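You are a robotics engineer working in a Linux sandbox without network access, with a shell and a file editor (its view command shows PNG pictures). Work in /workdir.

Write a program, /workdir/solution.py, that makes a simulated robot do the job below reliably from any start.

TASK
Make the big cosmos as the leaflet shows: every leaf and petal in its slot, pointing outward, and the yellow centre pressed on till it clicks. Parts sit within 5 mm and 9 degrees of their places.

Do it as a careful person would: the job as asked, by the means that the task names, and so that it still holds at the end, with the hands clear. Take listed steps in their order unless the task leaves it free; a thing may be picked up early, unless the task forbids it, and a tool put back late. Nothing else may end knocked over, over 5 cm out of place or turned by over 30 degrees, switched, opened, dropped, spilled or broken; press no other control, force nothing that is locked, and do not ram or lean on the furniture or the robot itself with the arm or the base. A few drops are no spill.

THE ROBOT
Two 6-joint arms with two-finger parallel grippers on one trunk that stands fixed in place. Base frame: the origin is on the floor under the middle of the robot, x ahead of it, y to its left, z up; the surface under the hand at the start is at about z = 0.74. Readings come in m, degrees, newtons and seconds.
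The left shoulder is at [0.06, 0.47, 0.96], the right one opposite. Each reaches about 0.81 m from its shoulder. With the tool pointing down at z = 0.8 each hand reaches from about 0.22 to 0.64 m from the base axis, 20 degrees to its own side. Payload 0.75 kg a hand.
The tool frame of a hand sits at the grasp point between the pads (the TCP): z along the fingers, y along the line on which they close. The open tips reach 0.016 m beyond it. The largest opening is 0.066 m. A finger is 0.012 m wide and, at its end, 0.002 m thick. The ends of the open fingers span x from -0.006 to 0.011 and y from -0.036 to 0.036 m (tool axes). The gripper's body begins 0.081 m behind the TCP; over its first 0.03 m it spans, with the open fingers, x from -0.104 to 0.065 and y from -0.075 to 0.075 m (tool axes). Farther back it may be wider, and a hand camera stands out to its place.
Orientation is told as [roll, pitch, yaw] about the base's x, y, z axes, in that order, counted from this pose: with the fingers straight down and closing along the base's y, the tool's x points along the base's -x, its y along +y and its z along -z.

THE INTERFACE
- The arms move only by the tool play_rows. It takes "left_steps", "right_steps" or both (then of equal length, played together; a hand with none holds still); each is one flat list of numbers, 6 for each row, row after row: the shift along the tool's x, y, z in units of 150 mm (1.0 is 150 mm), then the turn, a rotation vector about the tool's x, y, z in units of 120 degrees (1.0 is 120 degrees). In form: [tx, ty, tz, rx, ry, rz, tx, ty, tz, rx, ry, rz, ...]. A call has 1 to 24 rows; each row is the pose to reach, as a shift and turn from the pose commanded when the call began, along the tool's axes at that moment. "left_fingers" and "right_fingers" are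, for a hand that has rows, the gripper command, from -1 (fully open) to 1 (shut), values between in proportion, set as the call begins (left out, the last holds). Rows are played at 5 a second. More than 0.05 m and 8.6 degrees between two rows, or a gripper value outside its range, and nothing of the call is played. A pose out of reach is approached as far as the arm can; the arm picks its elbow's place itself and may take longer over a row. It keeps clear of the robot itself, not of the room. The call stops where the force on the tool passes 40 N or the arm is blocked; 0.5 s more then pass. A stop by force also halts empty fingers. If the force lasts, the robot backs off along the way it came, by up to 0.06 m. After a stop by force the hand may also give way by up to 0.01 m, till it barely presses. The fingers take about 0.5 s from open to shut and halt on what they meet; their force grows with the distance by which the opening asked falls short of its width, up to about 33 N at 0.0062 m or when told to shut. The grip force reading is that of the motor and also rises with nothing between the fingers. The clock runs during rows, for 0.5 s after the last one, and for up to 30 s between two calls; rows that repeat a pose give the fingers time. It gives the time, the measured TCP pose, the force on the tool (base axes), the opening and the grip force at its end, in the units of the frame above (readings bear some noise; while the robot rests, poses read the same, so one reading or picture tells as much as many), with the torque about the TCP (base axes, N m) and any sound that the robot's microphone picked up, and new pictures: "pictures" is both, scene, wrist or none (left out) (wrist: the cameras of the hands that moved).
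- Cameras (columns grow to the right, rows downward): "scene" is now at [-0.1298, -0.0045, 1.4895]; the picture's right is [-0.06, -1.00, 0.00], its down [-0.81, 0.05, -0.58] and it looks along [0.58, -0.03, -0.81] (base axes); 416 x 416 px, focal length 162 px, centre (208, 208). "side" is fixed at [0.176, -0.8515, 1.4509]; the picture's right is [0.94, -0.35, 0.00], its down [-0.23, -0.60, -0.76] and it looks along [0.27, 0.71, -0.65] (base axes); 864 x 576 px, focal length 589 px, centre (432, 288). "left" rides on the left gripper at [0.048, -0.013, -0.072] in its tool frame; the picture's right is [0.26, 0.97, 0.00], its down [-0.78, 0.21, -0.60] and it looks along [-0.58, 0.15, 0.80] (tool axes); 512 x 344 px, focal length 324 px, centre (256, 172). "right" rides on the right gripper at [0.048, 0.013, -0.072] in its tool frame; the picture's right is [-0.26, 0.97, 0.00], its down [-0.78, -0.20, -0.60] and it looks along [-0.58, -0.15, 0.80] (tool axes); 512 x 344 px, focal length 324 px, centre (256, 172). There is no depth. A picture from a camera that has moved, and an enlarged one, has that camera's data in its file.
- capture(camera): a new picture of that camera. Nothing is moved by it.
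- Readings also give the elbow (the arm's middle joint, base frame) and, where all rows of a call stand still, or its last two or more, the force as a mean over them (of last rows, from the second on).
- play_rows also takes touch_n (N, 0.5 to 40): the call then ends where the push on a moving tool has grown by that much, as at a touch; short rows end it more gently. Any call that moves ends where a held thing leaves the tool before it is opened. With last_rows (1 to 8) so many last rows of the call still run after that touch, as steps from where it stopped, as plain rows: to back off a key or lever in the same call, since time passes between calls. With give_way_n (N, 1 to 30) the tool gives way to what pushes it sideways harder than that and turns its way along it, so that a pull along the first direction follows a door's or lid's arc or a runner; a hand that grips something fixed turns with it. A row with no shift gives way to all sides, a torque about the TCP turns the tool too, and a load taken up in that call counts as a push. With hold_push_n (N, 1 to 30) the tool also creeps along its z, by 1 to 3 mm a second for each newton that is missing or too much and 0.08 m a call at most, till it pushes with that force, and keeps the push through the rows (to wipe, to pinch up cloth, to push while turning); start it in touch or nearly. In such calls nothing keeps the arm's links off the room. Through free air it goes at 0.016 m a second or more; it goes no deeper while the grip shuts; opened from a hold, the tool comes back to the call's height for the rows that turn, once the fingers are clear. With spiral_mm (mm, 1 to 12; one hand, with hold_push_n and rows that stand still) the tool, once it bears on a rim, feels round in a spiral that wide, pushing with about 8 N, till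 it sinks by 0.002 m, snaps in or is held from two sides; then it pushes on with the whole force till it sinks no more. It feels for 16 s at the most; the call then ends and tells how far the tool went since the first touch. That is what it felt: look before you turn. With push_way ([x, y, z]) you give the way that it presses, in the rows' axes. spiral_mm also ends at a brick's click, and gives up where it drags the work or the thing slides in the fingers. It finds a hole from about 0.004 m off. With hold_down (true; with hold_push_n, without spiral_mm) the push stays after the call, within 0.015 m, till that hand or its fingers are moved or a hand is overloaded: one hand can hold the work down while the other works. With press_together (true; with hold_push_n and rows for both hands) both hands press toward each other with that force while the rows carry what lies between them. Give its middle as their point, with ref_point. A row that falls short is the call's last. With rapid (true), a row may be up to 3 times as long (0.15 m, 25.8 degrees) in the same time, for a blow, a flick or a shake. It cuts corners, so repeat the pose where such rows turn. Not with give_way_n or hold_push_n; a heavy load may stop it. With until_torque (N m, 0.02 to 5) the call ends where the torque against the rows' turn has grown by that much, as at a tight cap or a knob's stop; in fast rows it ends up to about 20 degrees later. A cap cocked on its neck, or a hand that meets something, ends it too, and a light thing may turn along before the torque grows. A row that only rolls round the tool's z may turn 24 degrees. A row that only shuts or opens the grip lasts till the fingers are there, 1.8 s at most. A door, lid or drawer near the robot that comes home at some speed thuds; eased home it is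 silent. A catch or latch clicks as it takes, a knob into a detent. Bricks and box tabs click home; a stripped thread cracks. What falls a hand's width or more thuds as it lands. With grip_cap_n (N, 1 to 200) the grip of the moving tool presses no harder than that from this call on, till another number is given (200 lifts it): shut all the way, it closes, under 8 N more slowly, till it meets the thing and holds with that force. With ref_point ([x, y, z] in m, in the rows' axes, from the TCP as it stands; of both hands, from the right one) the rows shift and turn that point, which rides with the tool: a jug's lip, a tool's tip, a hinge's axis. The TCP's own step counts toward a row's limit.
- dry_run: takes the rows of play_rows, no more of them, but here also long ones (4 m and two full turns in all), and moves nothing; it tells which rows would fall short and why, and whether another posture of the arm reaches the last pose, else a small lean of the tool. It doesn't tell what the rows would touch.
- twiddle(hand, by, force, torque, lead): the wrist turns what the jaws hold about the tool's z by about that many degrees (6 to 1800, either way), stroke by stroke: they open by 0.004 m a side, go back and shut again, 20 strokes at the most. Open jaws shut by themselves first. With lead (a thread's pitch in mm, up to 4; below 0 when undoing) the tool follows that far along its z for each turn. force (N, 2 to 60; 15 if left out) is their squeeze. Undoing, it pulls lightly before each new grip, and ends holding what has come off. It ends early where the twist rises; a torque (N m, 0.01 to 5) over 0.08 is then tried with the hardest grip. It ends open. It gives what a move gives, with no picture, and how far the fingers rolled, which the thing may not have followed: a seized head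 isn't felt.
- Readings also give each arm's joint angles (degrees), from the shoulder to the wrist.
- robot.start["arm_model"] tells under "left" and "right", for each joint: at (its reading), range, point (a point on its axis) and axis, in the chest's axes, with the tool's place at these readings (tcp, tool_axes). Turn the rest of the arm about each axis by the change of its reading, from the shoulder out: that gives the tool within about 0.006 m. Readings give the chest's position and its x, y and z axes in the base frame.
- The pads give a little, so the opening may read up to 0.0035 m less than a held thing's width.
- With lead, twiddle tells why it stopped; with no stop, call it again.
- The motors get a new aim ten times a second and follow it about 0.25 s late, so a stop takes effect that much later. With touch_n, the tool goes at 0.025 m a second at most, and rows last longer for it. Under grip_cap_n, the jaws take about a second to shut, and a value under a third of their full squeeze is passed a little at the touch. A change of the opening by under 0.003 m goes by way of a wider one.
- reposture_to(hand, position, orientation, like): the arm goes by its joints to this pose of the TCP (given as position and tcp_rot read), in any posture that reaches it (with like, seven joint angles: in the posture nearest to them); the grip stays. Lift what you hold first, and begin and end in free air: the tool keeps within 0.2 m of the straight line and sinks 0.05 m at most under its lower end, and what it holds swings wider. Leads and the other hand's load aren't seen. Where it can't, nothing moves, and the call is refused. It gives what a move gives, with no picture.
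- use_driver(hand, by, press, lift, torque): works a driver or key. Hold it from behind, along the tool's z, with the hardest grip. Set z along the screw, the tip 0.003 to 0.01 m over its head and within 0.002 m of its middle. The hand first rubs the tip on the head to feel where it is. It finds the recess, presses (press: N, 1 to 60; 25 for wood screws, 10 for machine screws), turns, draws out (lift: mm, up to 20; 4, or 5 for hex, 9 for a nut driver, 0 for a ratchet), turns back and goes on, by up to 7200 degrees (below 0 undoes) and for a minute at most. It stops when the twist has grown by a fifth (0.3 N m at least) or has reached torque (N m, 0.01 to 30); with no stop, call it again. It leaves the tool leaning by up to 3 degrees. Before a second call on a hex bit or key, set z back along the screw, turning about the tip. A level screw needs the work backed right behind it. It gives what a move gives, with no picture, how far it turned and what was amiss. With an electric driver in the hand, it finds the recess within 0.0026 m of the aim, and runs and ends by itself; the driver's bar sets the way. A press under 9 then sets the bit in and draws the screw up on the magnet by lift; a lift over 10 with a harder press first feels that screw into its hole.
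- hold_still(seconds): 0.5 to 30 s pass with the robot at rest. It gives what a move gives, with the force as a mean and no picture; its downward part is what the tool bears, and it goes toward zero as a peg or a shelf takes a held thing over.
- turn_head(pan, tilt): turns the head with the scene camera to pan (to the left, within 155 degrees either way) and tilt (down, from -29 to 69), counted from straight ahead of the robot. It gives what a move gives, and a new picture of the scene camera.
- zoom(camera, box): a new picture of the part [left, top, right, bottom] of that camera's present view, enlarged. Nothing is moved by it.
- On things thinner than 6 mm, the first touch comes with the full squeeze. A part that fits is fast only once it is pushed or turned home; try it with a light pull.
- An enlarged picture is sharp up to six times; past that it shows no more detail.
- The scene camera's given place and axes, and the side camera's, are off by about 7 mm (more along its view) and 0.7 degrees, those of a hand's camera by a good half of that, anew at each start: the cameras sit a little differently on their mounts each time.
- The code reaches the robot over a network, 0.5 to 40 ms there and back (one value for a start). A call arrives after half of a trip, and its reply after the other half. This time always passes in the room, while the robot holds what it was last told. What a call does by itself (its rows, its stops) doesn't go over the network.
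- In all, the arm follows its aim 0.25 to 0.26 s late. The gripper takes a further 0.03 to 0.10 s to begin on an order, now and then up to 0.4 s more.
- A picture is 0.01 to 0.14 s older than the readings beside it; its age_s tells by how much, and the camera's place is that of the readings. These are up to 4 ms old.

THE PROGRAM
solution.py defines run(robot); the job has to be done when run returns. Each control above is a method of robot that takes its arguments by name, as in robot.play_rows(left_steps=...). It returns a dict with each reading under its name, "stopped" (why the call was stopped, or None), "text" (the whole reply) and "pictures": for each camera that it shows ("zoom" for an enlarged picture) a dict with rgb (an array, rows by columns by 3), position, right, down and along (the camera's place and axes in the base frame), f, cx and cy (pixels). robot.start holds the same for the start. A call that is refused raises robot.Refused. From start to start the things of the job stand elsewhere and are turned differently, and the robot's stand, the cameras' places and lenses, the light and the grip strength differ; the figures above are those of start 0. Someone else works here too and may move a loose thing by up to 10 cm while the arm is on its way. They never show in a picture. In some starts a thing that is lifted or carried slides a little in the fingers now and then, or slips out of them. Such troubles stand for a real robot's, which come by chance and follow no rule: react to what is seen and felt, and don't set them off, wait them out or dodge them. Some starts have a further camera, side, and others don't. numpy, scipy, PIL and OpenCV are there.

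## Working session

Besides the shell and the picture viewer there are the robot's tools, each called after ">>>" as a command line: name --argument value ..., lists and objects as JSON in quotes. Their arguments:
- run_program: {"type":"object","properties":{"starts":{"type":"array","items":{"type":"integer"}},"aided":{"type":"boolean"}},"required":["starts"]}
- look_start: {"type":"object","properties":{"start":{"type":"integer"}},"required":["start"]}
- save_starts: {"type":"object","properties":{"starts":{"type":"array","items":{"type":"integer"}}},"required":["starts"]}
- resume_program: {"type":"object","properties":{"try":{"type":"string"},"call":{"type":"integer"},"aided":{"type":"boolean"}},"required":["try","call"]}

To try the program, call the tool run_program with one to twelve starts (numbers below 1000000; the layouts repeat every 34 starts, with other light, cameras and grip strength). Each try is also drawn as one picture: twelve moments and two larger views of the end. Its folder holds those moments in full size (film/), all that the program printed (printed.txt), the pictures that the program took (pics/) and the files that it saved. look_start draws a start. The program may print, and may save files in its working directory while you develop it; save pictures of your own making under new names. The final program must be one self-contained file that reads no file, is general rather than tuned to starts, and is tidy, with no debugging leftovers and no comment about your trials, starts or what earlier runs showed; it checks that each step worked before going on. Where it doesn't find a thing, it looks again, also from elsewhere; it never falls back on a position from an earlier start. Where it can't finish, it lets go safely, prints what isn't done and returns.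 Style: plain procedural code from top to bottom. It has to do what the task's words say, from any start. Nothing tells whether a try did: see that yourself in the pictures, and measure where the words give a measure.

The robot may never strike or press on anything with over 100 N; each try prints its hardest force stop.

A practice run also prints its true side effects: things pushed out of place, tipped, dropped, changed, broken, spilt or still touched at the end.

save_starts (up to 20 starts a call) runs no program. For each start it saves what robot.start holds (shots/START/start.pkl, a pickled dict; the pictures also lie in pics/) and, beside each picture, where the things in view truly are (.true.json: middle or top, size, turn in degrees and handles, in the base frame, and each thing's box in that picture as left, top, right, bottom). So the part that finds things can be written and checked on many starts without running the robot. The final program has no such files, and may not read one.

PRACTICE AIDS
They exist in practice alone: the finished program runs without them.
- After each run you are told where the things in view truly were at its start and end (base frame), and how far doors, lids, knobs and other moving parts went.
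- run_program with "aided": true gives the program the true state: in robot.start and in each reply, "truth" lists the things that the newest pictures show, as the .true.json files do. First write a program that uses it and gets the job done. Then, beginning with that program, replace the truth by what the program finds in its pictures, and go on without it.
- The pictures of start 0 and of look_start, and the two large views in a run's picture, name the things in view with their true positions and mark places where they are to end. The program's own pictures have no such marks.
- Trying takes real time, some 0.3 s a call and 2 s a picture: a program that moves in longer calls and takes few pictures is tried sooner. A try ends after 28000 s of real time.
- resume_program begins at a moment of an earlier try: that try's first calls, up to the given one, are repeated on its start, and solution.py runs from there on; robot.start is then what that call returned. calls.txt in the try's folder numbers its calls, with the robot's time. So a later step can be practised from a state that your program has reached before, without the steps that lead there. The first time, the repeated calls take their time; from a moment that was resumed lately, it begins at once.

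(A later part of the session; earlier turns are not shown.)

```bash
cd /workdir; cat src/f_plan.py
```

```text
# ---------------------------------------------------------------- ways to hold a part

def grip_pose(lean, x, z, flipped=0):
    """The tool with its fingertips at (x, 0, z) of a part, leaning toward the part's x. Degrees and mm."""
    return (shift(np.asarray(x) * MM, 0, np.asarray(z) * MM) @ turn("y", np.asarray(lean) * DEG)
            @ turn("z", np.pi * np.asarray(flipped)) @ DOWN @ shift(*-PAD))


def grips_for(kind):
    """Tool poses in the part's frame, with the opening to come with and a cost for the less sure ones."""
    if kind == "centre":
        about, lean = grid(np.arange(0, 360, 30), (25, 12, 0, -12, -24, -35, -43, -52))
        poses = turn("z", about * DEG) @ grip_pose(lean, -4 * np.sin(lean * DEG), 4)
        return Record(poses=poses, opening=np.full(len(poses), 0.056), cost=abs(lean) / 150)
    lean, flipped = grid((14, 0, -7, -14, -24, -34, -48, -62, -78, -95, -115, -140, -165, -190, -215, -235, -250),
                         (0, 1))
    x = np.interp(lean, (-250, -180, -90, -60, -35, -12, 0, 14), (-3, 0, 3.5, 1, -1.5, -2.5, -5.5, -9.5))
    z = np.interp(lean, (-250, -180, -90, -35, -12, 0), (10, 16, 18, 20, 20, 18))
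    poses, opening = grip_pose(lean, x, z, flipped), np.where(lean > -10, 0.036, 0.026)
    cost = np.interp(lean, (-48, -34, -14, -7, 0, 14), (0.1, 0, 0, 0.15, 0.3, 0.5)) + 0.1 * flipped
    if kind == "leaf":
        poses = np.concatenate([poses, grip_pose((5, 12, 20), 33, 37, 1)])
        opening, cost = np.r_[opening, [0.056] * 3], np.r_[cost, [0] * 3]
    return Record(poses=poses, opening=opening, cost=cost)


GRIPS = {kind: grips_for(kind) for kind in SLOTS}
LEAF_LOOK = 0.034  # a held leaf hides its slot unless it is this far out


def fit_to_insert(kind, G):
    """Whether a part can be put into its slot with the tool at G in the part's frame."""
    x, y, z = np.moveaxis((G @ shift(*PAD))[..., :3, 3], -1, 0) / MM
    lean = np.arctan2(-G[..., 0, 2], -G[..., 2, 2]) / DEG
    if kind == "centre":
        return (G[..., 2, 2] < -np.cos(30 * DEG)) & (z > -1) & (z < 10)
    if kind == "leaf":
        return (G[..., 1, 1] < -0.97) & (lean > -8) & (lean < 30) & (x > 22)
    return (G[..., 1, 1] > 0.97) & (lean > -43) & (lean < -3) & (z > DEPTH / MM + 1.5) & (z < 27) & (abs(x + 2) < 6)


# ---------------------------------------------------------------- what the arms can take

def ground_of(job, stand=None, filled=None, without=None):
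    """Heights of all on the table, fine and widened; the stand counts only if its pose is given."""
    pieces = [piece for part in job.parts if part is not without for piece in pieces_at(part.kind, part.pose)]
    if stand is not None:
        pieces += [carry(stand, BASE)] + stand_pieces(stand, job.filled if filled is None else filled)
    fine = piled(job.fixed, pieces)
    return Record(fine=fine, wide=cv2.dilate(fine, cv2.getStructuringElement(cv2.MORPH_ELLIPSE, (7, 7))))


def clearance(heights, points):
    return (points[..., 2] - at_cells(heights, points)).min(-1)


def strain(arm, ground, T, opening=0.026, reach=0.595):
    """How hard each of these tool poses is to take, from 0 up; infinite where it can't be."""
    shape, T = T.shape[:-2], T.reshape(-1, 4, 4)
    opening = np.broadcast_to(opening, shape).reshape(-1, 1, 1)
    length = norm(wrist_of(arm, T))
    cost = np.full(len(T), np.inf)
    ok = np.flatnonzero((length < reach) & (length > 0.24) & (T[:, 2, 2] < -0.3))
    ok = ok[reachable(arm, T[ok])]
    for ok in np.array_split(ok, len(ok) // 5000 + 1):
        tips = mirrored(FINGERTIP) + np.repeat([[0, 0.5, 0], [0, -0.5, 0]], len(FINGERTIP), 0) * opening[ok]
        tips = carry(T[ok], tips)
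        room = np.minimum(clearance(ground.fine, tips) + 8 * MM, clearance(ground.wide, carry(T[ok], HAND)) - 3 * MM)
        effort = (0.4 * np.clip(1 - room / 0.012, 0, 1) + 0.15 * (1 + T[ok, 2, 2])
                  + 0.3 * np.clip(1 - (reach - length[ok]) / 0.045, 0, 1) ** 2)
        cost[ok] = np.where((room > 0) & (tips[..., 2] > TABLE - 2 * MM).all(-1), effort, np.inf)
    return cost.reshape(shape)


def insert_strain(arm, ground, kind, seats, grips):
    """The strain for each seat and each grip."""
    cost = np.max([strain(arm, ground, seats[..., None, :, :] @ shift(out, 0, 0.012) @ grips, reach=0.588)
                   for out in ((0, LEAF_LOOK) if kind == "leaf" else (0,))], 0)
    free = clearance(ground.fine, carry(seats, BODY[kind])) > 3 * MM
    return np.where(fit_to_insert(kind, grips) & free[..., None], cost, np.inf)


def viewing_pose(job, arm, point, like, distance):
    """A tool pose, turned much like the given one, from which the hand's camera has a free view of the point."""
    about, lean, off = grid(np.arange(0, 360, 15), (-35, -20, -5, 10, 25), (20, 28, 38))
    poses = turn("z", about * DEG) @ turn("y", lean * DEG) @ DOWN
    rays = (poses @ turn("y", -off * DEG))[:, :3, 2]
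    poses[:, :3, 3] = point - distance * rays - poses[:, :3, :3] @ arm.mount[:3, 3]
    ground = ground_of(job, job.stand)
    sight = clearance(ground.wide, point - rays[:, None] * np.linspace(0.07, distance, 15)[:, None])
    costs = (strain(arm, ground, raised(poses, -0.015), 0.066) + 1.5 * rays[:, 2] + 2 * (sight < 0)
             + 0.2 * norm(joints_for(arm, poses)[:, 3:] - joints_for(arm, like)[3:]) + abs(off - 28) / 100)
    if np.isfinite(costs.min()):
        return poses[costs.argmin()]
    if distance > 0.5:
        raise Trouble("there is no place to look from")
    return viewing_pose(job, arm, point, like, distance + 0.05)


# ---------------------------------------------------------------- places to set a part down

def free_spots(job, kind, ground):
    """Poses in which a part can lie safely on the table or a rack, clear of all else."""
    x, y, yaw = grid(np.arange(0.3, 0.66, 0.025), np.arange(-0.5, 0.5, 0.025),
                     np.arange(0, 360, 360 if kind == "centre" else 30) * DEG)
    poses = shift(x, y) @ turn("z", yaw)
    level = np.select([ndimage.binary_erosion(job.cells == label, iterations=4) for label in (BARE, RACK)],
                      [TABLE, TABLE + RACK_H], np.nan)
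    level[ndimage.binary_dilation(job.cells == VOID, iterations=10)] = np.nan
    span = 0.0 if kind == "centre" else norm(RIMS[kind][-1])
    near, far = (at_cells(level, (poses @ shift(along))[:, :3, 3]) for along in (0, span))
    ok = np.isfinite(near + far) & (far == near if kind == "leaf" else far >= near)
    tilt = LYING[kind] - np.arcsin((far - near)[ok] / (span or 1))
    poses = shift(0, 0, near[ok] + HALF_X * np.sin(tilt)) @ poses[ok] @ turn("y", tilt)
    loose = np.where(ground.wide > cv2.dilate(job.fixed, np.ones((7, 7))) + MM, ground.wide, 0)
    points = carry(poses, BODY[kind])
    return poses[(clearance(ground.fine, points) > -5 * MM) & (clearance(loose, points) > 0.2)]


def release_poses(kind, spots):
    """For each spot the poses to let a part go in, and their costs. It may tip over its blade's end to lie down."""
    if kind == "centre":
        return spots[:, None], np.zeros(1)
    more = np.array([0, 20 * DEG, 72 * DEG - LYING[kind], 82 * DEG - LYING[kind]])
    tip = shift(*RIMS[kind][-1])
    return spots[:, None] @ tip @ turn("y", more) @ inv(tip), np.array([0, 0.2, 0.5, 0.7])


def routes(job, kind, stand, filled, ground):
    """What it takes to get a part into the stand: for each arm and grip, and from each free spot.

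    stand and filled tell how things will be by then, ground how they are now. Setting a part down costs 1.
    """
    grips, later = GRIPS[kind], ground_of(job, stand, filled)
    spots = free_spots(job, kind, later)
    spots = spots[~in_the_way(ndimage.minimum_filter(swept(job, stand), 7), carry(spots, BODY[kind]))]
    releases, risks = release_poses(kind, spots)
    seats = stand @ SEATS[kind][~job.filled[kind]]
    direct = np.array([insert_strain(arm, ground_of(job), kind, seats, grips.poses).min(0) for arm in job.arms])
    if kind != phase_of(job):
        direct = np.minimum(direct, np.where(fit_to_insert(kind, grips.poses), 1.2, np.inf))
    take = np.array([strain(arm, later, spots[:, None] @ grips.poses, grips.opening) + grips.cost
                     for arm in job.arms])
    put = np.array([(strain(arm, ground, releases[:, :, None] @ grips.poses) + risks[:, None]).min(1)
                    for arm in job.arms])
    onward = direct
    for _ in range(4):
        value = (take + onward[:, None]).min((0, 2))
        aside = 1 + (put + value[:, None]).min(1, initial=np.inf)
        onward = np.minimum(direct, aside)
    return Record(direct=direct, aside=aside, spots=spots, value=value)


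def choose_spot(job, arm, route):
    """Where to let go of the held part so that it is easiest to go on with."""
    releases, risks = release_poses(arm.kind, route.spots)
    G = inv(arm.held)
    if arm.kind == "centre":
        releases, risks = releases @ turn("z", np.arange(0, 360, 30) * DEG), 0
    costs = strain(arm, ground_of(job, job.stand), releases @ G) + risks + np.minimum(route.value, 9)[:, None]
    if not np.isfinite(costs).any():
        raise Trouble("there is no room to set the part down")
    spot, way = np.unravel_index(costs.argmin(), costs.shape)
    return releases[spot, way], route.spots[spot]


def choose_seat(job, arm):
    """The slot for the held part: of those within easy reach the hardest, and none over a part still to be taken."""
    kind, G = arm.kind, inv(arm.held)
    index = np.flatnonzero(~job.filled[kind])
    spins = turn("z", np.arange(0, 360, 15 if kind == "centre" else 360) * DEG)
    seats = (job.stand @ SEATS[kind][index])[:, None] @ spins
    costs = insert_strain(arm, ground_of(job), kind, seats, G[None])[..., 0]
    if kind != "centre":
        grips = GRIPS[kind].poses[fit_to_insert(kind, GRIPS[kind].poses)]
        ways = sum(np.isfinite(insert_strain(other, ground_of(job), kind, seats, grips)).sum(-1) for other in job.arms)
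        costs += 0.12 * ways + 0.3 * job.misses[kind][index, None]
        for part in job.parts:
            costs += 0.5 * (norm((seats @ shift(0.06))[..., :2, 3] - part.pose[:2, 3]) < 0.12)
    if not np.isfinite(costs).any():
        return None
    slot, spin = np.unravel_index(costs.argmin(), costs.shape)
    return index[slot], spins[spin]


# ---------------------------------------------------------------- which part next, and how

def pick_options(job, part, ground):
    """Tool poses in the part's frame for each grip, square to it or askew, and each arm's cost for them."""
    grips = GRIPS[part.kind]
    if part.kind == "centre":
        yaw = roll = np.zeros(1)
    elif part.pose[2, 2] > np.cos(10 * DEG):
        yaw, roll = grid((0, -8, 8), (0,))
    else:
        yaw, roll = grid((0, -12, 12, -25, 25, -40, 40), (0, -10, 10, -20, 20, -32, 32))
    tips = (part.pose @ grips.poses @ shift(*PAD))[:, :3, 3]
    about = shift(*tips.T) @ turn("z", heading(part.pose))
    poses = (about @ (turn("z", yaw * DEG) @ turn("x", roll * DEG))[:, None] @ inv(about)) @ part.pose @ grips.poses
    opening = np.minimum(grips.opening + 0.3 * MM * (abs(yaw) + abs(roll))[:, None], 0.066)
    askew = (abs(yaw) + 1.5 * abs(roll))[:, None]
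    cost = grips.cost + askew / 70 + np.where((grips.opening > 0.05) & (askew > 16), np.inf, 0)
    costs = np.array([strain(arm, ground, poses, opening) + cost for arm in job.arms])
    return inv(part.pose) @ poses, opening, costs


def choose_pick(job, parts, onward):
    """The best way to take one of these parts, where onward(kind) tells what each arm and grip costs thereafter."""
    picks = []
    for part in parts:
        poses, opening, costs = pick_options(job, part, ground_of(job, job.stand, without=part))
        costs = costs + onward(part.kind)[:, None] + failures(job, part)[:, None] + 1 - part.score
        side, askew, grip = np.unravel_index(costs.argmin(), costs.shape)
        picks.append(Record(part=part, arm=job.arms[side], grip=grip, pose=poses[askew, grip],
                            opening=opening[askew, grip], cost=costs.min()))
    return min((pick for pick in picks if np.isfinite(pick.cost)), key=lambda pick: pick.cost, default=None)


def failures(job, part):
    """A cost for each arm and grip that has already failed on this part."""
    costs = np.zeros((2, len(GRIPS[part.kind].cost)))
    for pick in job.failed:
        if pick.part.kind == part.kind and norm(place_of(pick.part) - place_of(part)) < 0.03:
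            costs += 0.3
            costs[int(pick.arm.side < 0), pick.grip] += 0.5
    return costs


def phase_of(job):
    return next((kind for kind in SLOTS if not job.filled[kind].all()), None)


def with_crown(job):
    """The slots that will be filled while the present kind of part is being taken."""
    return {kind: filled | (kind == "large" == phase_of(job)) for kind, filled in job.filled.items()}


def hemmed_in(job, part, stand):
    """Whether a part can't be taken with ease once the stand is there and has its large petals."""
    if phase_of(job) == "leaf" or norm(part.pose[:2, 3] - stand[:2, 3]) > 0.3:
        return False
    now, later = (pick_options(job, part, ground)[2].min() for ground in
                  (ground_of(job, without=part), ground_of(job, stand, with_crown(job), part)))
    return later > max(now + 0.3, 0.8)


# ---------------------------------------------------------------- where the stand is best worked on

def stand_points(filled):
    return np.vstack([rings((82, -123), count=24)] + [carry(SEATS[kind][filled[kind]], BODY[kind][8::2]).reshape(-1, 3)
                                                      for kind in ("leaf", "large")]) - [0, 0, 3 * MM]


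def slide_path(start, goals, count=12):
    """The stand's poses along a straight way to each of these goals."""
    yaw = (heading(goals) - heading(start) + np.pi) % (2 * np.pi) - np.pi
    along = np.linspace(0, 1, count + 1)[1:]
    way = (goals - start)[..., None, :2, 3] * along[:, None]
    return shift(way[..., 0], way[..., 1]) @ start @ turn("z", yaw[..., None] * along)


def swept(job, goal):
    """For each cell, how high a thing may be there if the stand is to slide to the goal."""
    ceiling = np.full_like(job.fixed, 9)
    if goal is not job.stand:
        path = slide_path(job.stand, goal, 20)
        leaves = (path[:, None] @ SEATS["leaf"][job.filled["leaf"]]).reshape(-1, 4, 4)
        ceiling[piled(0 * job.fixed, carry(leaves, BODY["leaf"])) > 0] = TABLE + 0.04
        ceiling[piled(0 * job.fixed, carry(path, rings((84, 0)))) > 0] = 0
    return ceiling


def in_the_way(ceiling, points):
    return (points[..., 2] > at_cells(ceiling, points)).any(-1)


def stand_grips(job, goal):
    """The best arm and tool pose, in the stand's frame, for sliding it by its boss to the goal."""
    about, lean = grid(np.arange(0, 360, 10), (30, 15, 0, -12, -25, -35, -45, -55))
    grips = turn("z", about * DEG) @ grip_pose(lean, -4 * np.sin(lean * DEG), 5)
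    alone = piled(np.zeros_like(job.fixed), seated_pieces(job.stand, job.filled))
    fits = clearance(alone, carry(job.stand @ grips, np.vstack([HAND, mirrored(FINGERTIP + [0, 0.013, 0])]))) > 0
    poses = np.concatenate([job.stand[None], slide_path(job.stand, goal)])[:, None] @ grips
    ground = ground_of(job)
    costs = np.array([np.where(fits & (abs(np.diff(joints_for(arm, poses), axis=0)) < 1).all((0, 2)),
                               strain(arm, ground, poses).max(0), np.inf) for arm in job.arms])
    side, grip = np.unravel_index(costs.argmin(), costs.shape)
    return (job.arms[side], grips[grip]) if np.isfinite(costs.min()) else None


def goal_costs(job, goals, stuck):
    """For each place of the stand, about how many extra moves the rest of the job would take from there."""
    now, ground = phase_of(job), ground_of(job)
    points = carry(slide_path(job.stand, goals), stand_points(job.filled))
    brink = at_cells(ndimage.distance_transform_edt(job.cells != VOID) * CELL, goals[:, :3, 3])
    costs = 1.5 * np.clip(1 - brink / 0.17, 0, 1)
    for dead_end in job.dead_ends:
        costs += 4 * np.clip(1 - norm((goals - dead_end)[:, :2, 3]) / 0.1 - norm((goals - dead_end)[:, :2, 0]) / 2, 0, 1)
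    for part, is_stuck in zip(job.parts, stuck):
        shape = cv2.dilate(piled(0 * job.fixed, pieces_at(part.kind, part.pose)), np.ones((3, 3)))
        blocks = (clearance(shape, points).min(1) < 0) & (norm(goals - job.stand).sum(-1) > 0)
        distance = norm(goals[:, :2, 3] - part.pose[:2, 3])
        if is_stuck:
            costs += 8 * blocks + (6 if part.kind == now else 2) * np.clip((0.24 - distance) / 0.1, 0, 1)
        else:
            costs += blocks | (distance < (0.11 if now == "leaf" or part.kind == "large" else 0.18))
    for kind in SLOTS:
        if not job.filled[kind].all():
            cost = phase_cost(job, kind, goals, ground)
            costs += cost if kind == now else 0.5 * np.minimum(cost, 1.5)
    return costs


def choose_goal(job, must_move):
    """Where to slide the stand for the parts now due; None if it may as well stay."""
    stuck = [np.isinf(pick_options(job, part, ground_of(job, job.stand, without=part))[2].min()) for part in job.parts]
    goals, costs = job.stand[None], goal_costs(job, job.stand[None], stuck) + 9 * must_move
    around = nudged(job.stand, [-0.09, 0, 0])
    for count, spread in ((3000, spread_of((170, 150, 0), (0, 0, 180))), (400, spread_of((20, 20, 0), (0, 0, 25)))):
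        tries = nudged(around, RANDOM.uniform(-spread, spread, (count, 6)))
        room = clearance(np.where(job.cells == VOID, TABLE + 0.01, job.fixed - 5 * MM),
                         carry(slide_path(job.stand, tries), stand_points(job.filled)))
        tries = tries[room[:, 1:].min(1) > 0]
        effort = 0.7 + 2 * norm((tries - job.stand)[:, :2, 3]) + 0.1 * norm((tries - job.stand)[:, :2, 0])
        goals, costs = np.concatenate([goals, tries]), np.r_[costs, effort + goal_costs(job, tries, stuck)]
        best = next(k for k in costs.argsort() if k == 0 or stand_grips(job, goals[k]))
        around = goals[best]
    return goals[best] if best else None


def phase_cost(job, kind, goals, ground):
    """For each place of the stand, about how many extra moves the parts of this kind would take."""
    grips = GRIPS[kind].poses[fit_to_insert(kind, GRIPS[kind].poses)][::5 if kind == "centre" else 1]
    seats = goals[:, None] @ SEATS[kind][~job.filled[kind]]
    costs = np.array([insert_strain(arm, ground, kind, seats, grips) for arm in job.arms])
    parts = [part for part in job.parts if part.kind == kind]
    near = np.array([norm(part.pose[:2, 3] - arm.shoulder[:2]) < 0.64 for part in parts for arm in job.arms], bool)
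    near = near.reshape(-1, 2)
    only, slots = (near & ~near[:, ::-1]).sum(0), (costs.min(-1) < 0.3).sum(-1)
    return (np.maximum(only[:, None] - slots, 0).sum(0) + np.minimum(costs.min((0, 3)), 2.5).sum(-1)
            + 0.3 * np.minimum(costs.min(0), 0.6).mean(-1).sum(-1))


# ---------------------------------------------------------------- the next step

def route_for(job, kind):
    stand = job.stand if job.goal is None else job.goal
    return routes(job, kind, stand, with_crown(job), ground_of(job, job.stand))


def next_pick(job):
    """The part to take next: first those in the way, then those that are due. None if the stand is to be moved."""
    def onward(kind):
        if kind not in known:
            route = route_for(job, kind)
            due = kind == phase_of(job) and job.goal is None
            known[kind] = np.minimum(route.direct, route.aside) if due else route.aside
        return known[kind]

    known, kind = {}, phase_of(job)
    if job.goal is None and job.placed_for != kind:
        job.goal = choose_goal(job, False)
        job.placed_for = kind if job.goal is None else None
    stand = job.stand if job.goal is None else job.goal
    ceiling = swept(job, stand)
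    blocking = [part for part in job.parts if in_the_way(ceiling, carry(part.pose, BODY[part.kind]))]
    pick = choose_pick(job, blocking + [part for part in job.parts if hemmed_in(job, part, stand)], onward)
    if pick is None and blocking:
        job.goal = None
        raise Trouble("a part blocks the stand's way")
    if pick is None and job.goal is None:
        pick = choose_pick(job, [part for part in job.parts if part.kind == kind], onward)
        if pick is None:
            job.dead_ends.append(job.stand)
            job.goal = choose_goal(job, True)
            raise Trouble(f"no {kind} part can be taken as things stand")
    return pick
```

```bash
cd /workdir; cat src/g_act.py src/h_run.py
```

```text
# ---------------------------------------------------------------- looking with a hand's camera

OPEN, EMPTY = 0.066, 0.004
GAIN = 0.5


def use(job, arm):
    """Get the other arm out of this one's way."""
    for other in job.arms:
        if other is not arm:
            park(other)


def height_near(job, point):
    """How high the hand must pass within its own length of the point."""
    return ground_of(job, job.stand).fine[(norm(CELLS - point[:2]) < 0.2) & (CELLS[..., 0] > BEAM_X)].max() + 0.03


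def see_part(job, arm, view, part):
    """Find a part anew near where it is thought to be. Gives its pose as this arm reckons."""
    def rating(found):
        step = gap(expected @ pivot, found[0] @ pivot)
        return found[1] - 6 * norm(step[:2]) - 0.15 * min(norm(step[3:]), 0.7)

    kind, expected, pivot = part.kind, nudged(part.pose, arm.offset), shift(*MIDDLE[part.kind])
    T, fit = polish(lambda poses: part_score(view, kind, poses @ inv(pivot)), expected @ pivot,
                    spread_of((7, 7, 2), 0 if kind == "centre" else 3), 9, 250)
    T, met = fit_part([view], kind, T @ inv(pivot), spread_of(2, 3), (2.5, 1.5, 0.8))
    found = [(T, 0.7 * fit + 0.3 * met), *find_parts(view, kind, 2, job.tumbled, middle_of(kind, expected), 0.04)]
    found = [(T, score) for T, score in found if score > 0.45]
    if not found:
        job.ghosts += [part] * (part.score < 0.6 or failures(job, part).min() > 0.5)
        raise Trouble(f"the {kind} part is not where it was seen")
    T = max(found, key=rating)[0]
    return nudged(part.pose, (T - part.pose)[:3, 3]) if kind == "centre" else T


def follow_part(arm, earlier, kind, T, mm, degrees):
    """The pose of a part that is near the pose T. An earlier view from elsewhere helps to tell its tilt."""
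    def score(poses):
        return part_score(view, kind, poses @ inv(pivot)) + 0.5 * part_score(earlier, kind, poses @ inv(pivot))

    view, pivot = look(arm), shift(*MIDDLE[kind])
    turns = (0,) if kind == "centre" else (0.5, 2, 3) if mm > 4 else (0.5,)
    starts = [T] + [polish(score, T @ pivot, spread_of(mm, k * degrees), 10, 250)[0] @ inv(pivot) for k in turns]
    fits = [fit_part([view], kind, start, spread_of(mm, degrees), (4, 3, 2, 1.2, 0.8, 0.6), T[2, 2] < 0.985)
            for start in starts]
    T, met = max(fits, key=lambda fit: fit[1] + 0.5 * score(fit[0][None] @ pivot)[0])
    if met < 0.45:
        raise Trouble(f"the {kind} part was lost from sight")
    return T


def see_held(arm, view, loosely=False, with_tab=True):
    """Mend the pose of the held part from a view. Gives the share of its edges that were met."""
    def score(steps):
        return part_score(view, kind, pad @ steps @ inv(pad) @ T)

    def fit(step, freedom, reaches=(4, 3, 2, 1.2, 0.8, 0.5, 0.4)):
        found, met = fit_part([view], kind, pad @ step @ inv(pad) @ T, freedom * play_room, reaches, with_tab)
        return found, met, met - min(0.01 * norm(gap(T @ HEAD, found @ HEAD) / spread_of(1, 2)), 0.15)

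    kind, T, pad = arm.kind, view.tool @ arm.held, view.tool @ shift(*PAD) @ shift(0, 0, -0.005)
    play_room = spread_of(1, 2) if kind in ("leaf", "centre") else spread_of((1, 0.3, 1), (0.6, 2, 0.6))
    swung = turn("y", np.arange(-40, 41, 4) * DEG * (kind != "centre"))
    fits = [fit(swung[10], 1, (2, 1.2, 0.8, 0.5, 0.4))]
    if loosely or fits[0][1] < 0.75:
        near = [polish(score, step, 2.5 * play_room, 8, 250)[0] for step in (swung[10], swung[score(swung).argmax()])]
        fits += [fit(step, 2.5) for step in (*near, *swung[8:13:2])]
    if max(met for _, met, _ in fits) < 0.6:
        fits += [fit(polish(score, step, spread_of(5, 12 * (kind != "centre")), 10, 400)[0], 3) for step in swung[::4]]
    T, arm.met, _ = max(fits, key=lambda fit: fit[2])
    arm.held = inv(view.tool) @ T
    return arm.met


def see_stand(job, arm, views, loosely=False):
    """Mend the stand's pose as this arm reckons it. Any lean that it shows tells what the wrist's joints are off."""
    tool, fresh, stand = views[0].tool, arm.stand is None, stand_for(job, arm)
    if arm.kind:
        views = [hide(view, pieces_at(arm.kind, tool @ arm.held), int(view.f / 130)) for view in views]
    if loosely:
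        stand, score = track_stand(views[0], stand, job.filled)
        stand, met = fit_stand(views, stand, job.filled, spread_of(5, 3), (3, 2, 1.2, 0.8, 0.5))
        if score < 0.5 or met < 0.6 or norm(gap(job.stand, stand) / spread_of(35, 12)) > 1:
            raise Trouble("the stand is not where it was seen")
    else:
        stand, met = fit_stand(views, stand, job.filled, spread_of(2, 0.4), (3, 2, 1.2, 0.8, 0.5))
    q = joints_for(arm, told(arm))
    axes = np.array([gap(tool_for(arm, q), tool_for(arm, q + step))[3:] / 1e-4 for step in 1e-4 * np.eye(6)[3:]])
    error = gap(stand, job.stand)[3:] * [0, 0, fresh * (0.5 if arm.tuned else 1)] + np.cross(stand[:3, 2], UP)
    change = np.linalg.solve(axes @ axes.T + 0.02 * np.eye(3), axes @ error)
    arm.twist = np.clip(arm.twist + np.r_[0, 0, 0, change], -7 * DEG, 7 * DEG)
    arm.stand = reading(arm) @ inv(tool) @ stand
    if not arm.tuned:
        arm.tuned, arm.offset = True, gap(job.stand, arm.stand)[:3]
    return met


def stand_for(job, arm):
    return nudged(job.stand, arm.offset) if arm.stand is None else arm.stand


def visit_stand(job, arm, like):
    """Have a look at the stand with an empty hand."""
    travel(arm, nudged(viewing_pose(job, arm, job.stand[:3, 3], like, 0.18), arm.offset), opening=OPEN)
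    see_stand(job, arm, [look(arm)], loosely=True)


# ---------------------------------------------------------------- taking and setting down

def close_in(arm, T):
    """Bring the tool the last millimetres to T, as near as it gets."""
    glide(arm, drawn_back(T, 0.005), GAIN)
    for _ in range(3):
        if (missing := glide(arm, T, GAIN)) < 1.5 * MM:
            break
    if missing > 4 * MM:
        raise Trouble(f"something is in the {arm.name} hand's way")


def squared(kind, held):
    """How a part lies in the hand once the pads have centred it and turned it square."""
    if kind != "centre":
        across = held[:3, 1] * np.sign(held[1, 1])
        held = nudged(shift(*PAD), np.r_[0, 0, 0, np.cross(across, [0, 1, 0])]) @ shift(*-PAD) @ held
    return nudged(held, [0, -carry(held, MIDDLE[kind][None] * [0, 0, 0.5])[0, 1], 0])


def lies_otherwise(job, part, T):
    """Whether a close look shows a part turned too far for the chosen grip. If so, its pose is mended."""
    if norm(gap(part.pose, T)[3:]) < 14 * DEG or part.score > 1.15:
        return False
    part.pose, part.score = nudged(T, place_of(part) - middle_of(part.kind, T)), max(part.score, 1) + 0.1
    job.failed.pop()
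    return True


def take(job, pick):
    """Look at a part and pick it up, unless it turns out to lie otherwise than the grip was chosen for."""
    arm, part, kind = pick.arm, pick.part, pick.part.kind
    use(job, arm)
    if not arm.tuned:
        visit_stand(job, arm, reading(arm))
    job.failed.append(pick)
    view_from = viewing_pose(job, arm, place_of(part), part.pose @ pick.pose, 0.2)
    travel(arm, nudged(view_from, arm.offset), opening=OPEN)
    first = hide(look(arm), stand_pieces(nudged(job.stand, arm.offset), job.filled), 4)
    T = see_part(job, arm, first, part)
    if lies_otherwise(job, part, T):
        return
    travel(arm, drawn_back(T @ pick.pose, 0.035), height_near(job, place_of(part)))
    for _ in range(3):
        before, T = T, follow_part(arm, first, kind, T, 6, 3)
        if lies_otherwise(job, part, T):
            return
        if norm((T - before)[:3] @ pick.pose @ np.r_[PAD, 1]) < 0.007:
            break
        glide(arm, drawn_back(T @ pick.pose, 0.03), GAIN)
    glide(arm, drawn_back(T @ pick.pose, 0.016), GAIN, opening=max(pick.opening, 0.04))
    T = follow_part(arm, first, kind, T, 3, 2)
    arm.offset += 0.5 * (np.clip(middle_of(kind, T) - place_of(part), -0.025, 0.025) - arm.offset)
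    glide(arm, drawn_back(T @ pick.pose, 0.01), GAIN, opening=pick.opening)
    close_in(arm, T @ pick.pose)
    held = squared(kind, inv(reading(arm)) @ T)
    if grip(arm, 0) < EMPTY:
        raise Trouble(f"the fingers missed the {kind} part")
    arm.kind, arm.held = kind, held
    job.parts = [other for other in job.parts if other is not part]
    glide(arm, raised(reading(arm), 0.045), stride=0.012)
    if see_held(arm, look(arm), loosely=True) < 0.4 or opening_of(arm) < EMPTY:
        raise Trouble(f"the {kind} part is not in the hand as it should be")
    job.failed.pop()


def well_held(arm):
    """Whether the part lies in the fingers so that it can go into its slot."""
    low, high = {"leaf": (0.0365, 0.0415), "centre": (0.035, 0.0395)}.get(arm.kind, (0.009, 0.0123))
    return low < opening_of(arm) < high and arm.met > 0.55 and fit_to_insert(arm.kind, inv(arm.held))


def let_go(arm, opening, distance):
    kind, arm.kind = arm.kind, None
    grip(arm, opening)
    glide(arm, drawn_back(reading(arm), distance), stride=0.02)
    return kind


def set_down(job, arm):
    """Lay the held part on a free spot."""
    release, spot = choose_spot(job, arm, route_for(job, arm.kind))
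    T = nudged(release, arm.offset) @ inv(arm.held)
    travel(arm, raised(T, 0.025))
    glide(arm, raised(T, 0.008), GAIN)
    if opening_of(arm) < EMPTY:
        raise Trouble(f"the {arm.kind} part has left the hand")
    glide(arm, T, stride=0.005)
    tipped = norm(gap(release, spot)[3:]) > 25 * DEG and arm.kind != "centre"
    kind = let_go(arm, OPEN if tipped else min(opening_of(arm) + 0.02, OPEN), 0.045)
    job.parts.append(Record(kind=kind, pose=spot, score=0.9))
    job.stale |= tipped or arm.met < 0.55


def slide_stand(job):
    """Take the stand by its boss, ease its weight and slide it to the goal."""
    goal, job.goal, job.stale = job.goal, None, True
    choice = stand_grips(job, goal)
    if choice is None:
        raise Trouble("the stand can't be slid there")
    arm, G = choice
    use(job, arm)
    visit_stand(job, arm, job.stand @ G)
    travel(arm, drawn_back(arm.stand @ G, 0.04), TABLE + STAND_H + 0.05, opening=0.028)
    see_stand(job, arm, [look(arm)], loosely=True)
    glide(arm, drawn_back(arm.stand @ G, 0.018), GAIN)
    close_in(arm, arm.stand @ G)
    if abs(grip(arm, 0) - 2 * BOSS_R) > 0.003:
        raise Trouble("the fingers missed the stand's boss")
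    path = nudged(slide_path(job.stand, goal, 24), gap(job.stand, arm.stand)) @ G
    for other in job.arms:
        other.stand = None
    glide(arm, raised(path[0], 0.02), stride=0.005)
    drive(arm, joints_for(arm, np.array([within_reach(arm, raised(T, 0.02)) for T in path])))
    glide(arm, path[-1], stride=0.004)
    relax(arm)
    job.stand, job.placed_for = goal, phase_of(job)
    let_go(arm, 0.028, 0.04)


# ---------------------------------------------------------------- putting a part into its slot

FIRST_LOOK = {"leaf": (LEAF_LOOK, 0, 0.125), "large": (-0.055, 0, 0.05), "small": (-0.035, 0, 0.06),
              "centre": (0, 0, 0.06)}
AIM = {"leaf": (1.4 * MM, -0.3 * MM), "large": (-0.6 * MM, 0), "small": (-1.1 * MM, 0), "centre": (0, 0)}
NUDGES = np.array([(0, 0), (0, 0), (1.5, 0), (-1.5, 0), (0, 1.5), (0, -1.5), (2.8, 0), (-2.8, 0)]) * MM


def holding(arm, slot, x, y, z):
    """The tool pose that holds the part square to the slot, at that place from its mouth."""
    return arm.stand @ slot @ shift(x, y, z) @ inv(arm.held)


def tab_at(arm, slot):
    return (inv(arm.stand @ slot) @ reading(arm) @ arm.held)[:3, 3]


def see_both(job, arm, loosely=False, zoom_on=None):
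    """Look at the held part and the stand; closely too, if a point is given."""
    views = [look(arm)] + ([] if zoom_on is None else [look(arm, zoom_on, 0.03)])
    if see_held(arm, views[-1 if arm.kind != "leaf" else 0]) < 0.4 or opening_of(arm) < EMPTY:
        raise Trouble(f"the {arm.kind} part has left the hand")
    see_stand(job, arm, views, loosely)


def see_from_both_sides(job, arm, slot, height):
    """Find a place that the held part hides from above. Errors of the two looks cancel."""
    across, stands = (inv(slot) @ inv(arm.stand) @ holding(arm, slot, 0, 0, 0))[:2, 1], []
    for side in (1, -1):
        glide(arm, holding(arm, slot, *(0.036 * side * across), height), GAIN)
        see_both(job, arm)
        stands.append(arm.stand)
    arm.stand = nudged(stands[0], gap(*stands) / 2)


def push_in(arm, slot, nudge):
    """Lower the tab into the slot till it bears on something. Tells whether it went home."""
    held = arm.held
    sink_onto(arm, held[:3, 3], (arm.stand @ slot @ shift(*nudge))[:3, 3], 0.005)
    for depth, least in ((None, -0.009), (0.008, 0.002), (0.013, 0.006), (DEPTH + 0.006, DEPTH - 0.004)):
        if depth:
            glide(arm, holding(arm, slot, *nudge, -depth), stride=0.003)
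        if arm.kind == "leaf" and depth != 0.013 or depth == DEPTH + 0.006:
            see_held(arm, look(arm), with_tab=False)
        swung = norm(gap(held, arm.held)[3:])
        if -tab_at(arm, slot)[2] < least or swung > (14 if depth else 4) * DEG:
            return False
    return True


def feed_in(job, arm, slot):
    """Take aim and try till the tab goes into the slot. Tells whether it did."""
    kind, mouth = arm.kind, (arm.stand @ slot)[:3, 3]
    if kind != "leaf":
        glide(arm, holding(arm, slot, 0, 0, 0.042), GAIN)
    for nudge in NUDGES + AIM[kind]:
        if kind == "leaf":
            glide(arm, holding(arm, slot, LEAF_LOOK, 0, 0.012), GAIN)
            see_both(job, arm, zoom_on=mouth)
        glide(arm, holding(arm, slot, 0, 0, 0.018), GAIN)
        glide(arm, holding(arm, slot, 0, 0, 0.009), GAIN)
        see_both(job, arm, zoom_on=None if kind == "leaf" else mouth + [0, 0, 0.012])
        if not well_held(arm):
            break
        for _ in range(3):
            if norm(tab_at(arm, slot) - [0, 0, 0.009]) > 0.005:
                glide(arm, holding(arm, slot, 0, 0, 0.009), GAIN)
        if push_in(arm, slot, nudge):
            return True
        glide(arm, raised(reading(arm), 0.014 - tab_at(arm, slot)[2]), stride=0.008)
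        if not fit_to_insert(kind, inv(arm.held)):
            break
    return False


def press_on(job, arm, slot):
    """Set the centre on its peg and press till it clicks. Tells whether it did."""
    glide(arm, holding(arm, slot, 0, 0, 0.035), GAIN)
    for nudge in NUDGES:
        see_from_both_sides(job, arm, slot, 0.023)
        if not well_held(arm):
            break
        for height in (0.016, 0.008):
            glide(arm, holding(arm, slot, 0, 0, height), GAIN)
        arm.heard = ""
        sink_onto(arm, arm.held[:3, 3], (arm.stand @ slot @ shift(*nudge, -0.002))[:3, 3], 0.005)
        for depth, least in ((0.008, -0.002), (0.012, 0.002), (0.017, 0.003), (0.023, 0.004), (0.03, 0.004)):
            glide(arm, holding(arm, slot, *nudge, -depth), stride=0.003)
            if "snap" in arm.heard:
                return True
            if -tab_at(arm, slot)[2] < least:
                break
        glide(arm, raised(reading(arm), 0.023 - tab_at(arm, slot)[2]), stride=0.008)
    return False


def insert(job, arm, index, spin):
    """Put the held part into its place, let go, and see that it sits."""
    kind, slot = arm.kind, SLOTS[arm.kind][index] @ spin
    job.misses[kind][index] += 1
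    travel(arm, stand_for(job, arm) @ slot @ shift(*FIRST_LOOK[kind]) @ inv(arm.held))
    see_both(job, arm, loosely=True)
    if not well_held(arm) or not (press_on if kind == "centre" else feed_in)(job, arm, slot):
        glide(arm, raised(reading(arm), 0.03))
        return set_down(job, arm)
    for _ in range(3):
        relax(arm)
        width, job.filled[kind][index] = opening_of(arm), True
        let_go(arm, width + 0.009, 0.04)
        if kind == "centre" or (proud := stands_proud(job, arm, kind, index)) < 3 * MM:
            job.dead_ends, job.stale = [], job.stale or job.filled[kind].all()
            return
        glide(arm, drawn_back(holding(arm, slot, 0, 0, proud - DEPTH), 0.02), GAIN, opening=width + 0.012)
        close_in(arm, holding(arm, slot, 0, 0, proud - DEPTH))
        grip(arm, 0)
        glide(arm, holding(arm, slot, 0, 0, -DEPTH - 0.008), stride=0.003)
    raise Trouble(f"the {kind} part does not go all the way in")


def stands_proud(job, arm, kind, index):
    """How far a part that was let go stands out of its slot."""
    grip(arm, OPEN)
    view = look(arm)
    see_stand(job, arm, [view])
    seat = view.tool @ inv(reading(arm)) @ arm.stand @ SEATS[kind][index]
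    starts = seat @ shift(0, 0, np.array([0, 4, 8, 11]) * MM) @ turn("y", np.array([3, 4, 6, 10]) * DEG)
    fits = [fit_part([view], kind, start, spread_of((1, 1, 2), (2, 3, 2)), (2.5, 2, 1.2, 0.8, 0.6), False)
            for start in starts]
    T, met = max(fits, key=lambda fit: fit[1] - 5 * norm((fit[0] - seat)[:3, 3]))
    error = gap(np.eye(4), inv(seat) @ T)
    if met < 0.35 or norm(error[:2]) > 0.006:
        job.filled[kind][index], job.tumbled = False, True
        raise Trouble(f"the {kind} part is not in its slot")
    return error[2]


# ---------------------------------------------------------------- the job

MOST_STEPS, MOST_TROUBLES = 200, 25


def survey(job):
    for arm in job.arms:
        park(arm)
    before = job.stand
    take_stock(job, scene_view(job))
    job.stale = False
    if before is None or norm(gap(before, job.stand) * [1, 1, 1, 0.1, 0.1, 0.1]) > 0.025:
        job.placed_for = job.goal = None
        for arm in job.arms:
            arm.stand = None


def search(job, kind):
    """Look for a missing part again: in every pose it may have fallen into, then with the hands round the stand."""
    job.tumbled = True
    survey(job)
    for x, y in ((0.1, 0), (0, 0.1), (0, -0.1), (-0.08, 0)):
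        if any(part.kind == kind for part in job.parts):
            return
        point = job.stand[:3, 3] + [x, y, -STAND_H]
        arm = job.arms[int(point[1] < 0)]
        use(job, arm)
        travel(arm, viewing_pose(job, arm, point, reading(arm), 0.28), opening=OPEN)
        view = hide(look(arm), stand_pieces(nudged(job.stand, arm.offset), job.filled), 8)
        found = [Record(kind=kind, pose=nudged(T, -arm.offset), score=score)
                 for T, score in find_parts(view, kind, 2, True) if score > 0.55]
        job.parts += best_parts(job, kind, found)
    job.ghosts = []


def recover(job):
    """After any trouble: forget what is not truly held, get the hands clear, and look at everything anew."""
    job.shaken, job.stale = False, True
    for arm in job.arms:
        if arm.kind and opening_of(arm) < EMPTY:
            arm.kind, job.tumbled = None, True
        if not arm.parked:
            if not arm.kind:
                grip(arm, min(opening_of(arm) + 0.015, OPEN))
            glide(arm, drawn_back(reading(arm), 0.03))


def step(job):
    kind, arm = phase_of(job), next((arm for arm in job.arms if arm.kind), None)
    if arm:
        use(job, arm)
        seat = choose_seat(job, arm) if arm.kind == kind and job.goal is None and well_held(arm) else None
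        return insert(job, arm, *seat) if seat else set_down(job, arm)
    if job.goal is None and not any(part.kind == kind for part in job.parts):
        search(job, kind)
    pick = next_pick(job)
    return take(job, pick) if pick else slide_stand(job)


def finish(job):
    """Leave the hands empty and clear, and tell what isn't done."""
    for arm in job.arms:
        for action in (lambda: recover(job) if job.shaken else None, lambda: set_down(job, arm) if arm.kind else None,
                       lambda: park(arm)):
            try:
                action()
            except (Trouble, job.robot.Refused) as trouble:
                print(trouble)
    for kind, filled in job.filled.items():
        if not filled.all():
            print(f"not done: {(~filled).sum()} of {len(filled)} {kind} parts are not in place")


def run(robot):
    job = Record(robot=robot, arms=[make_arm(robot, name) for name in ("left", "right")], boxes=None, cells=None,
                 stand=None, goal=None, placed_for=None, parts=[], ghosts=[], failed=[], dead_ends=[],
                 stale=True, shaken=False, tumbled=False,
                 filled={kind: np.zeros(len(slots), bool) for kind, slots in SLOTS.items()},
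                 misses={kind: np.zeros(len(slots)) for kind, slots in SLOTS.items()})
    work(job)


def work(job):
    troubles = 0
    for _ in range(MOST_STEPS):
        try:
            if job.shaken:
                recover(job)
            if job.stale:
                survey(job)
            if phase_of(job) is None:
                break
            step(job)
        except (Trouble, job.robot.Refused) as trouble:
            print(trouble)
            job.shaken, troubles = True, troubles + 1
            if troubles > MOST_TROUBLES:
                break
    finish(job)
```

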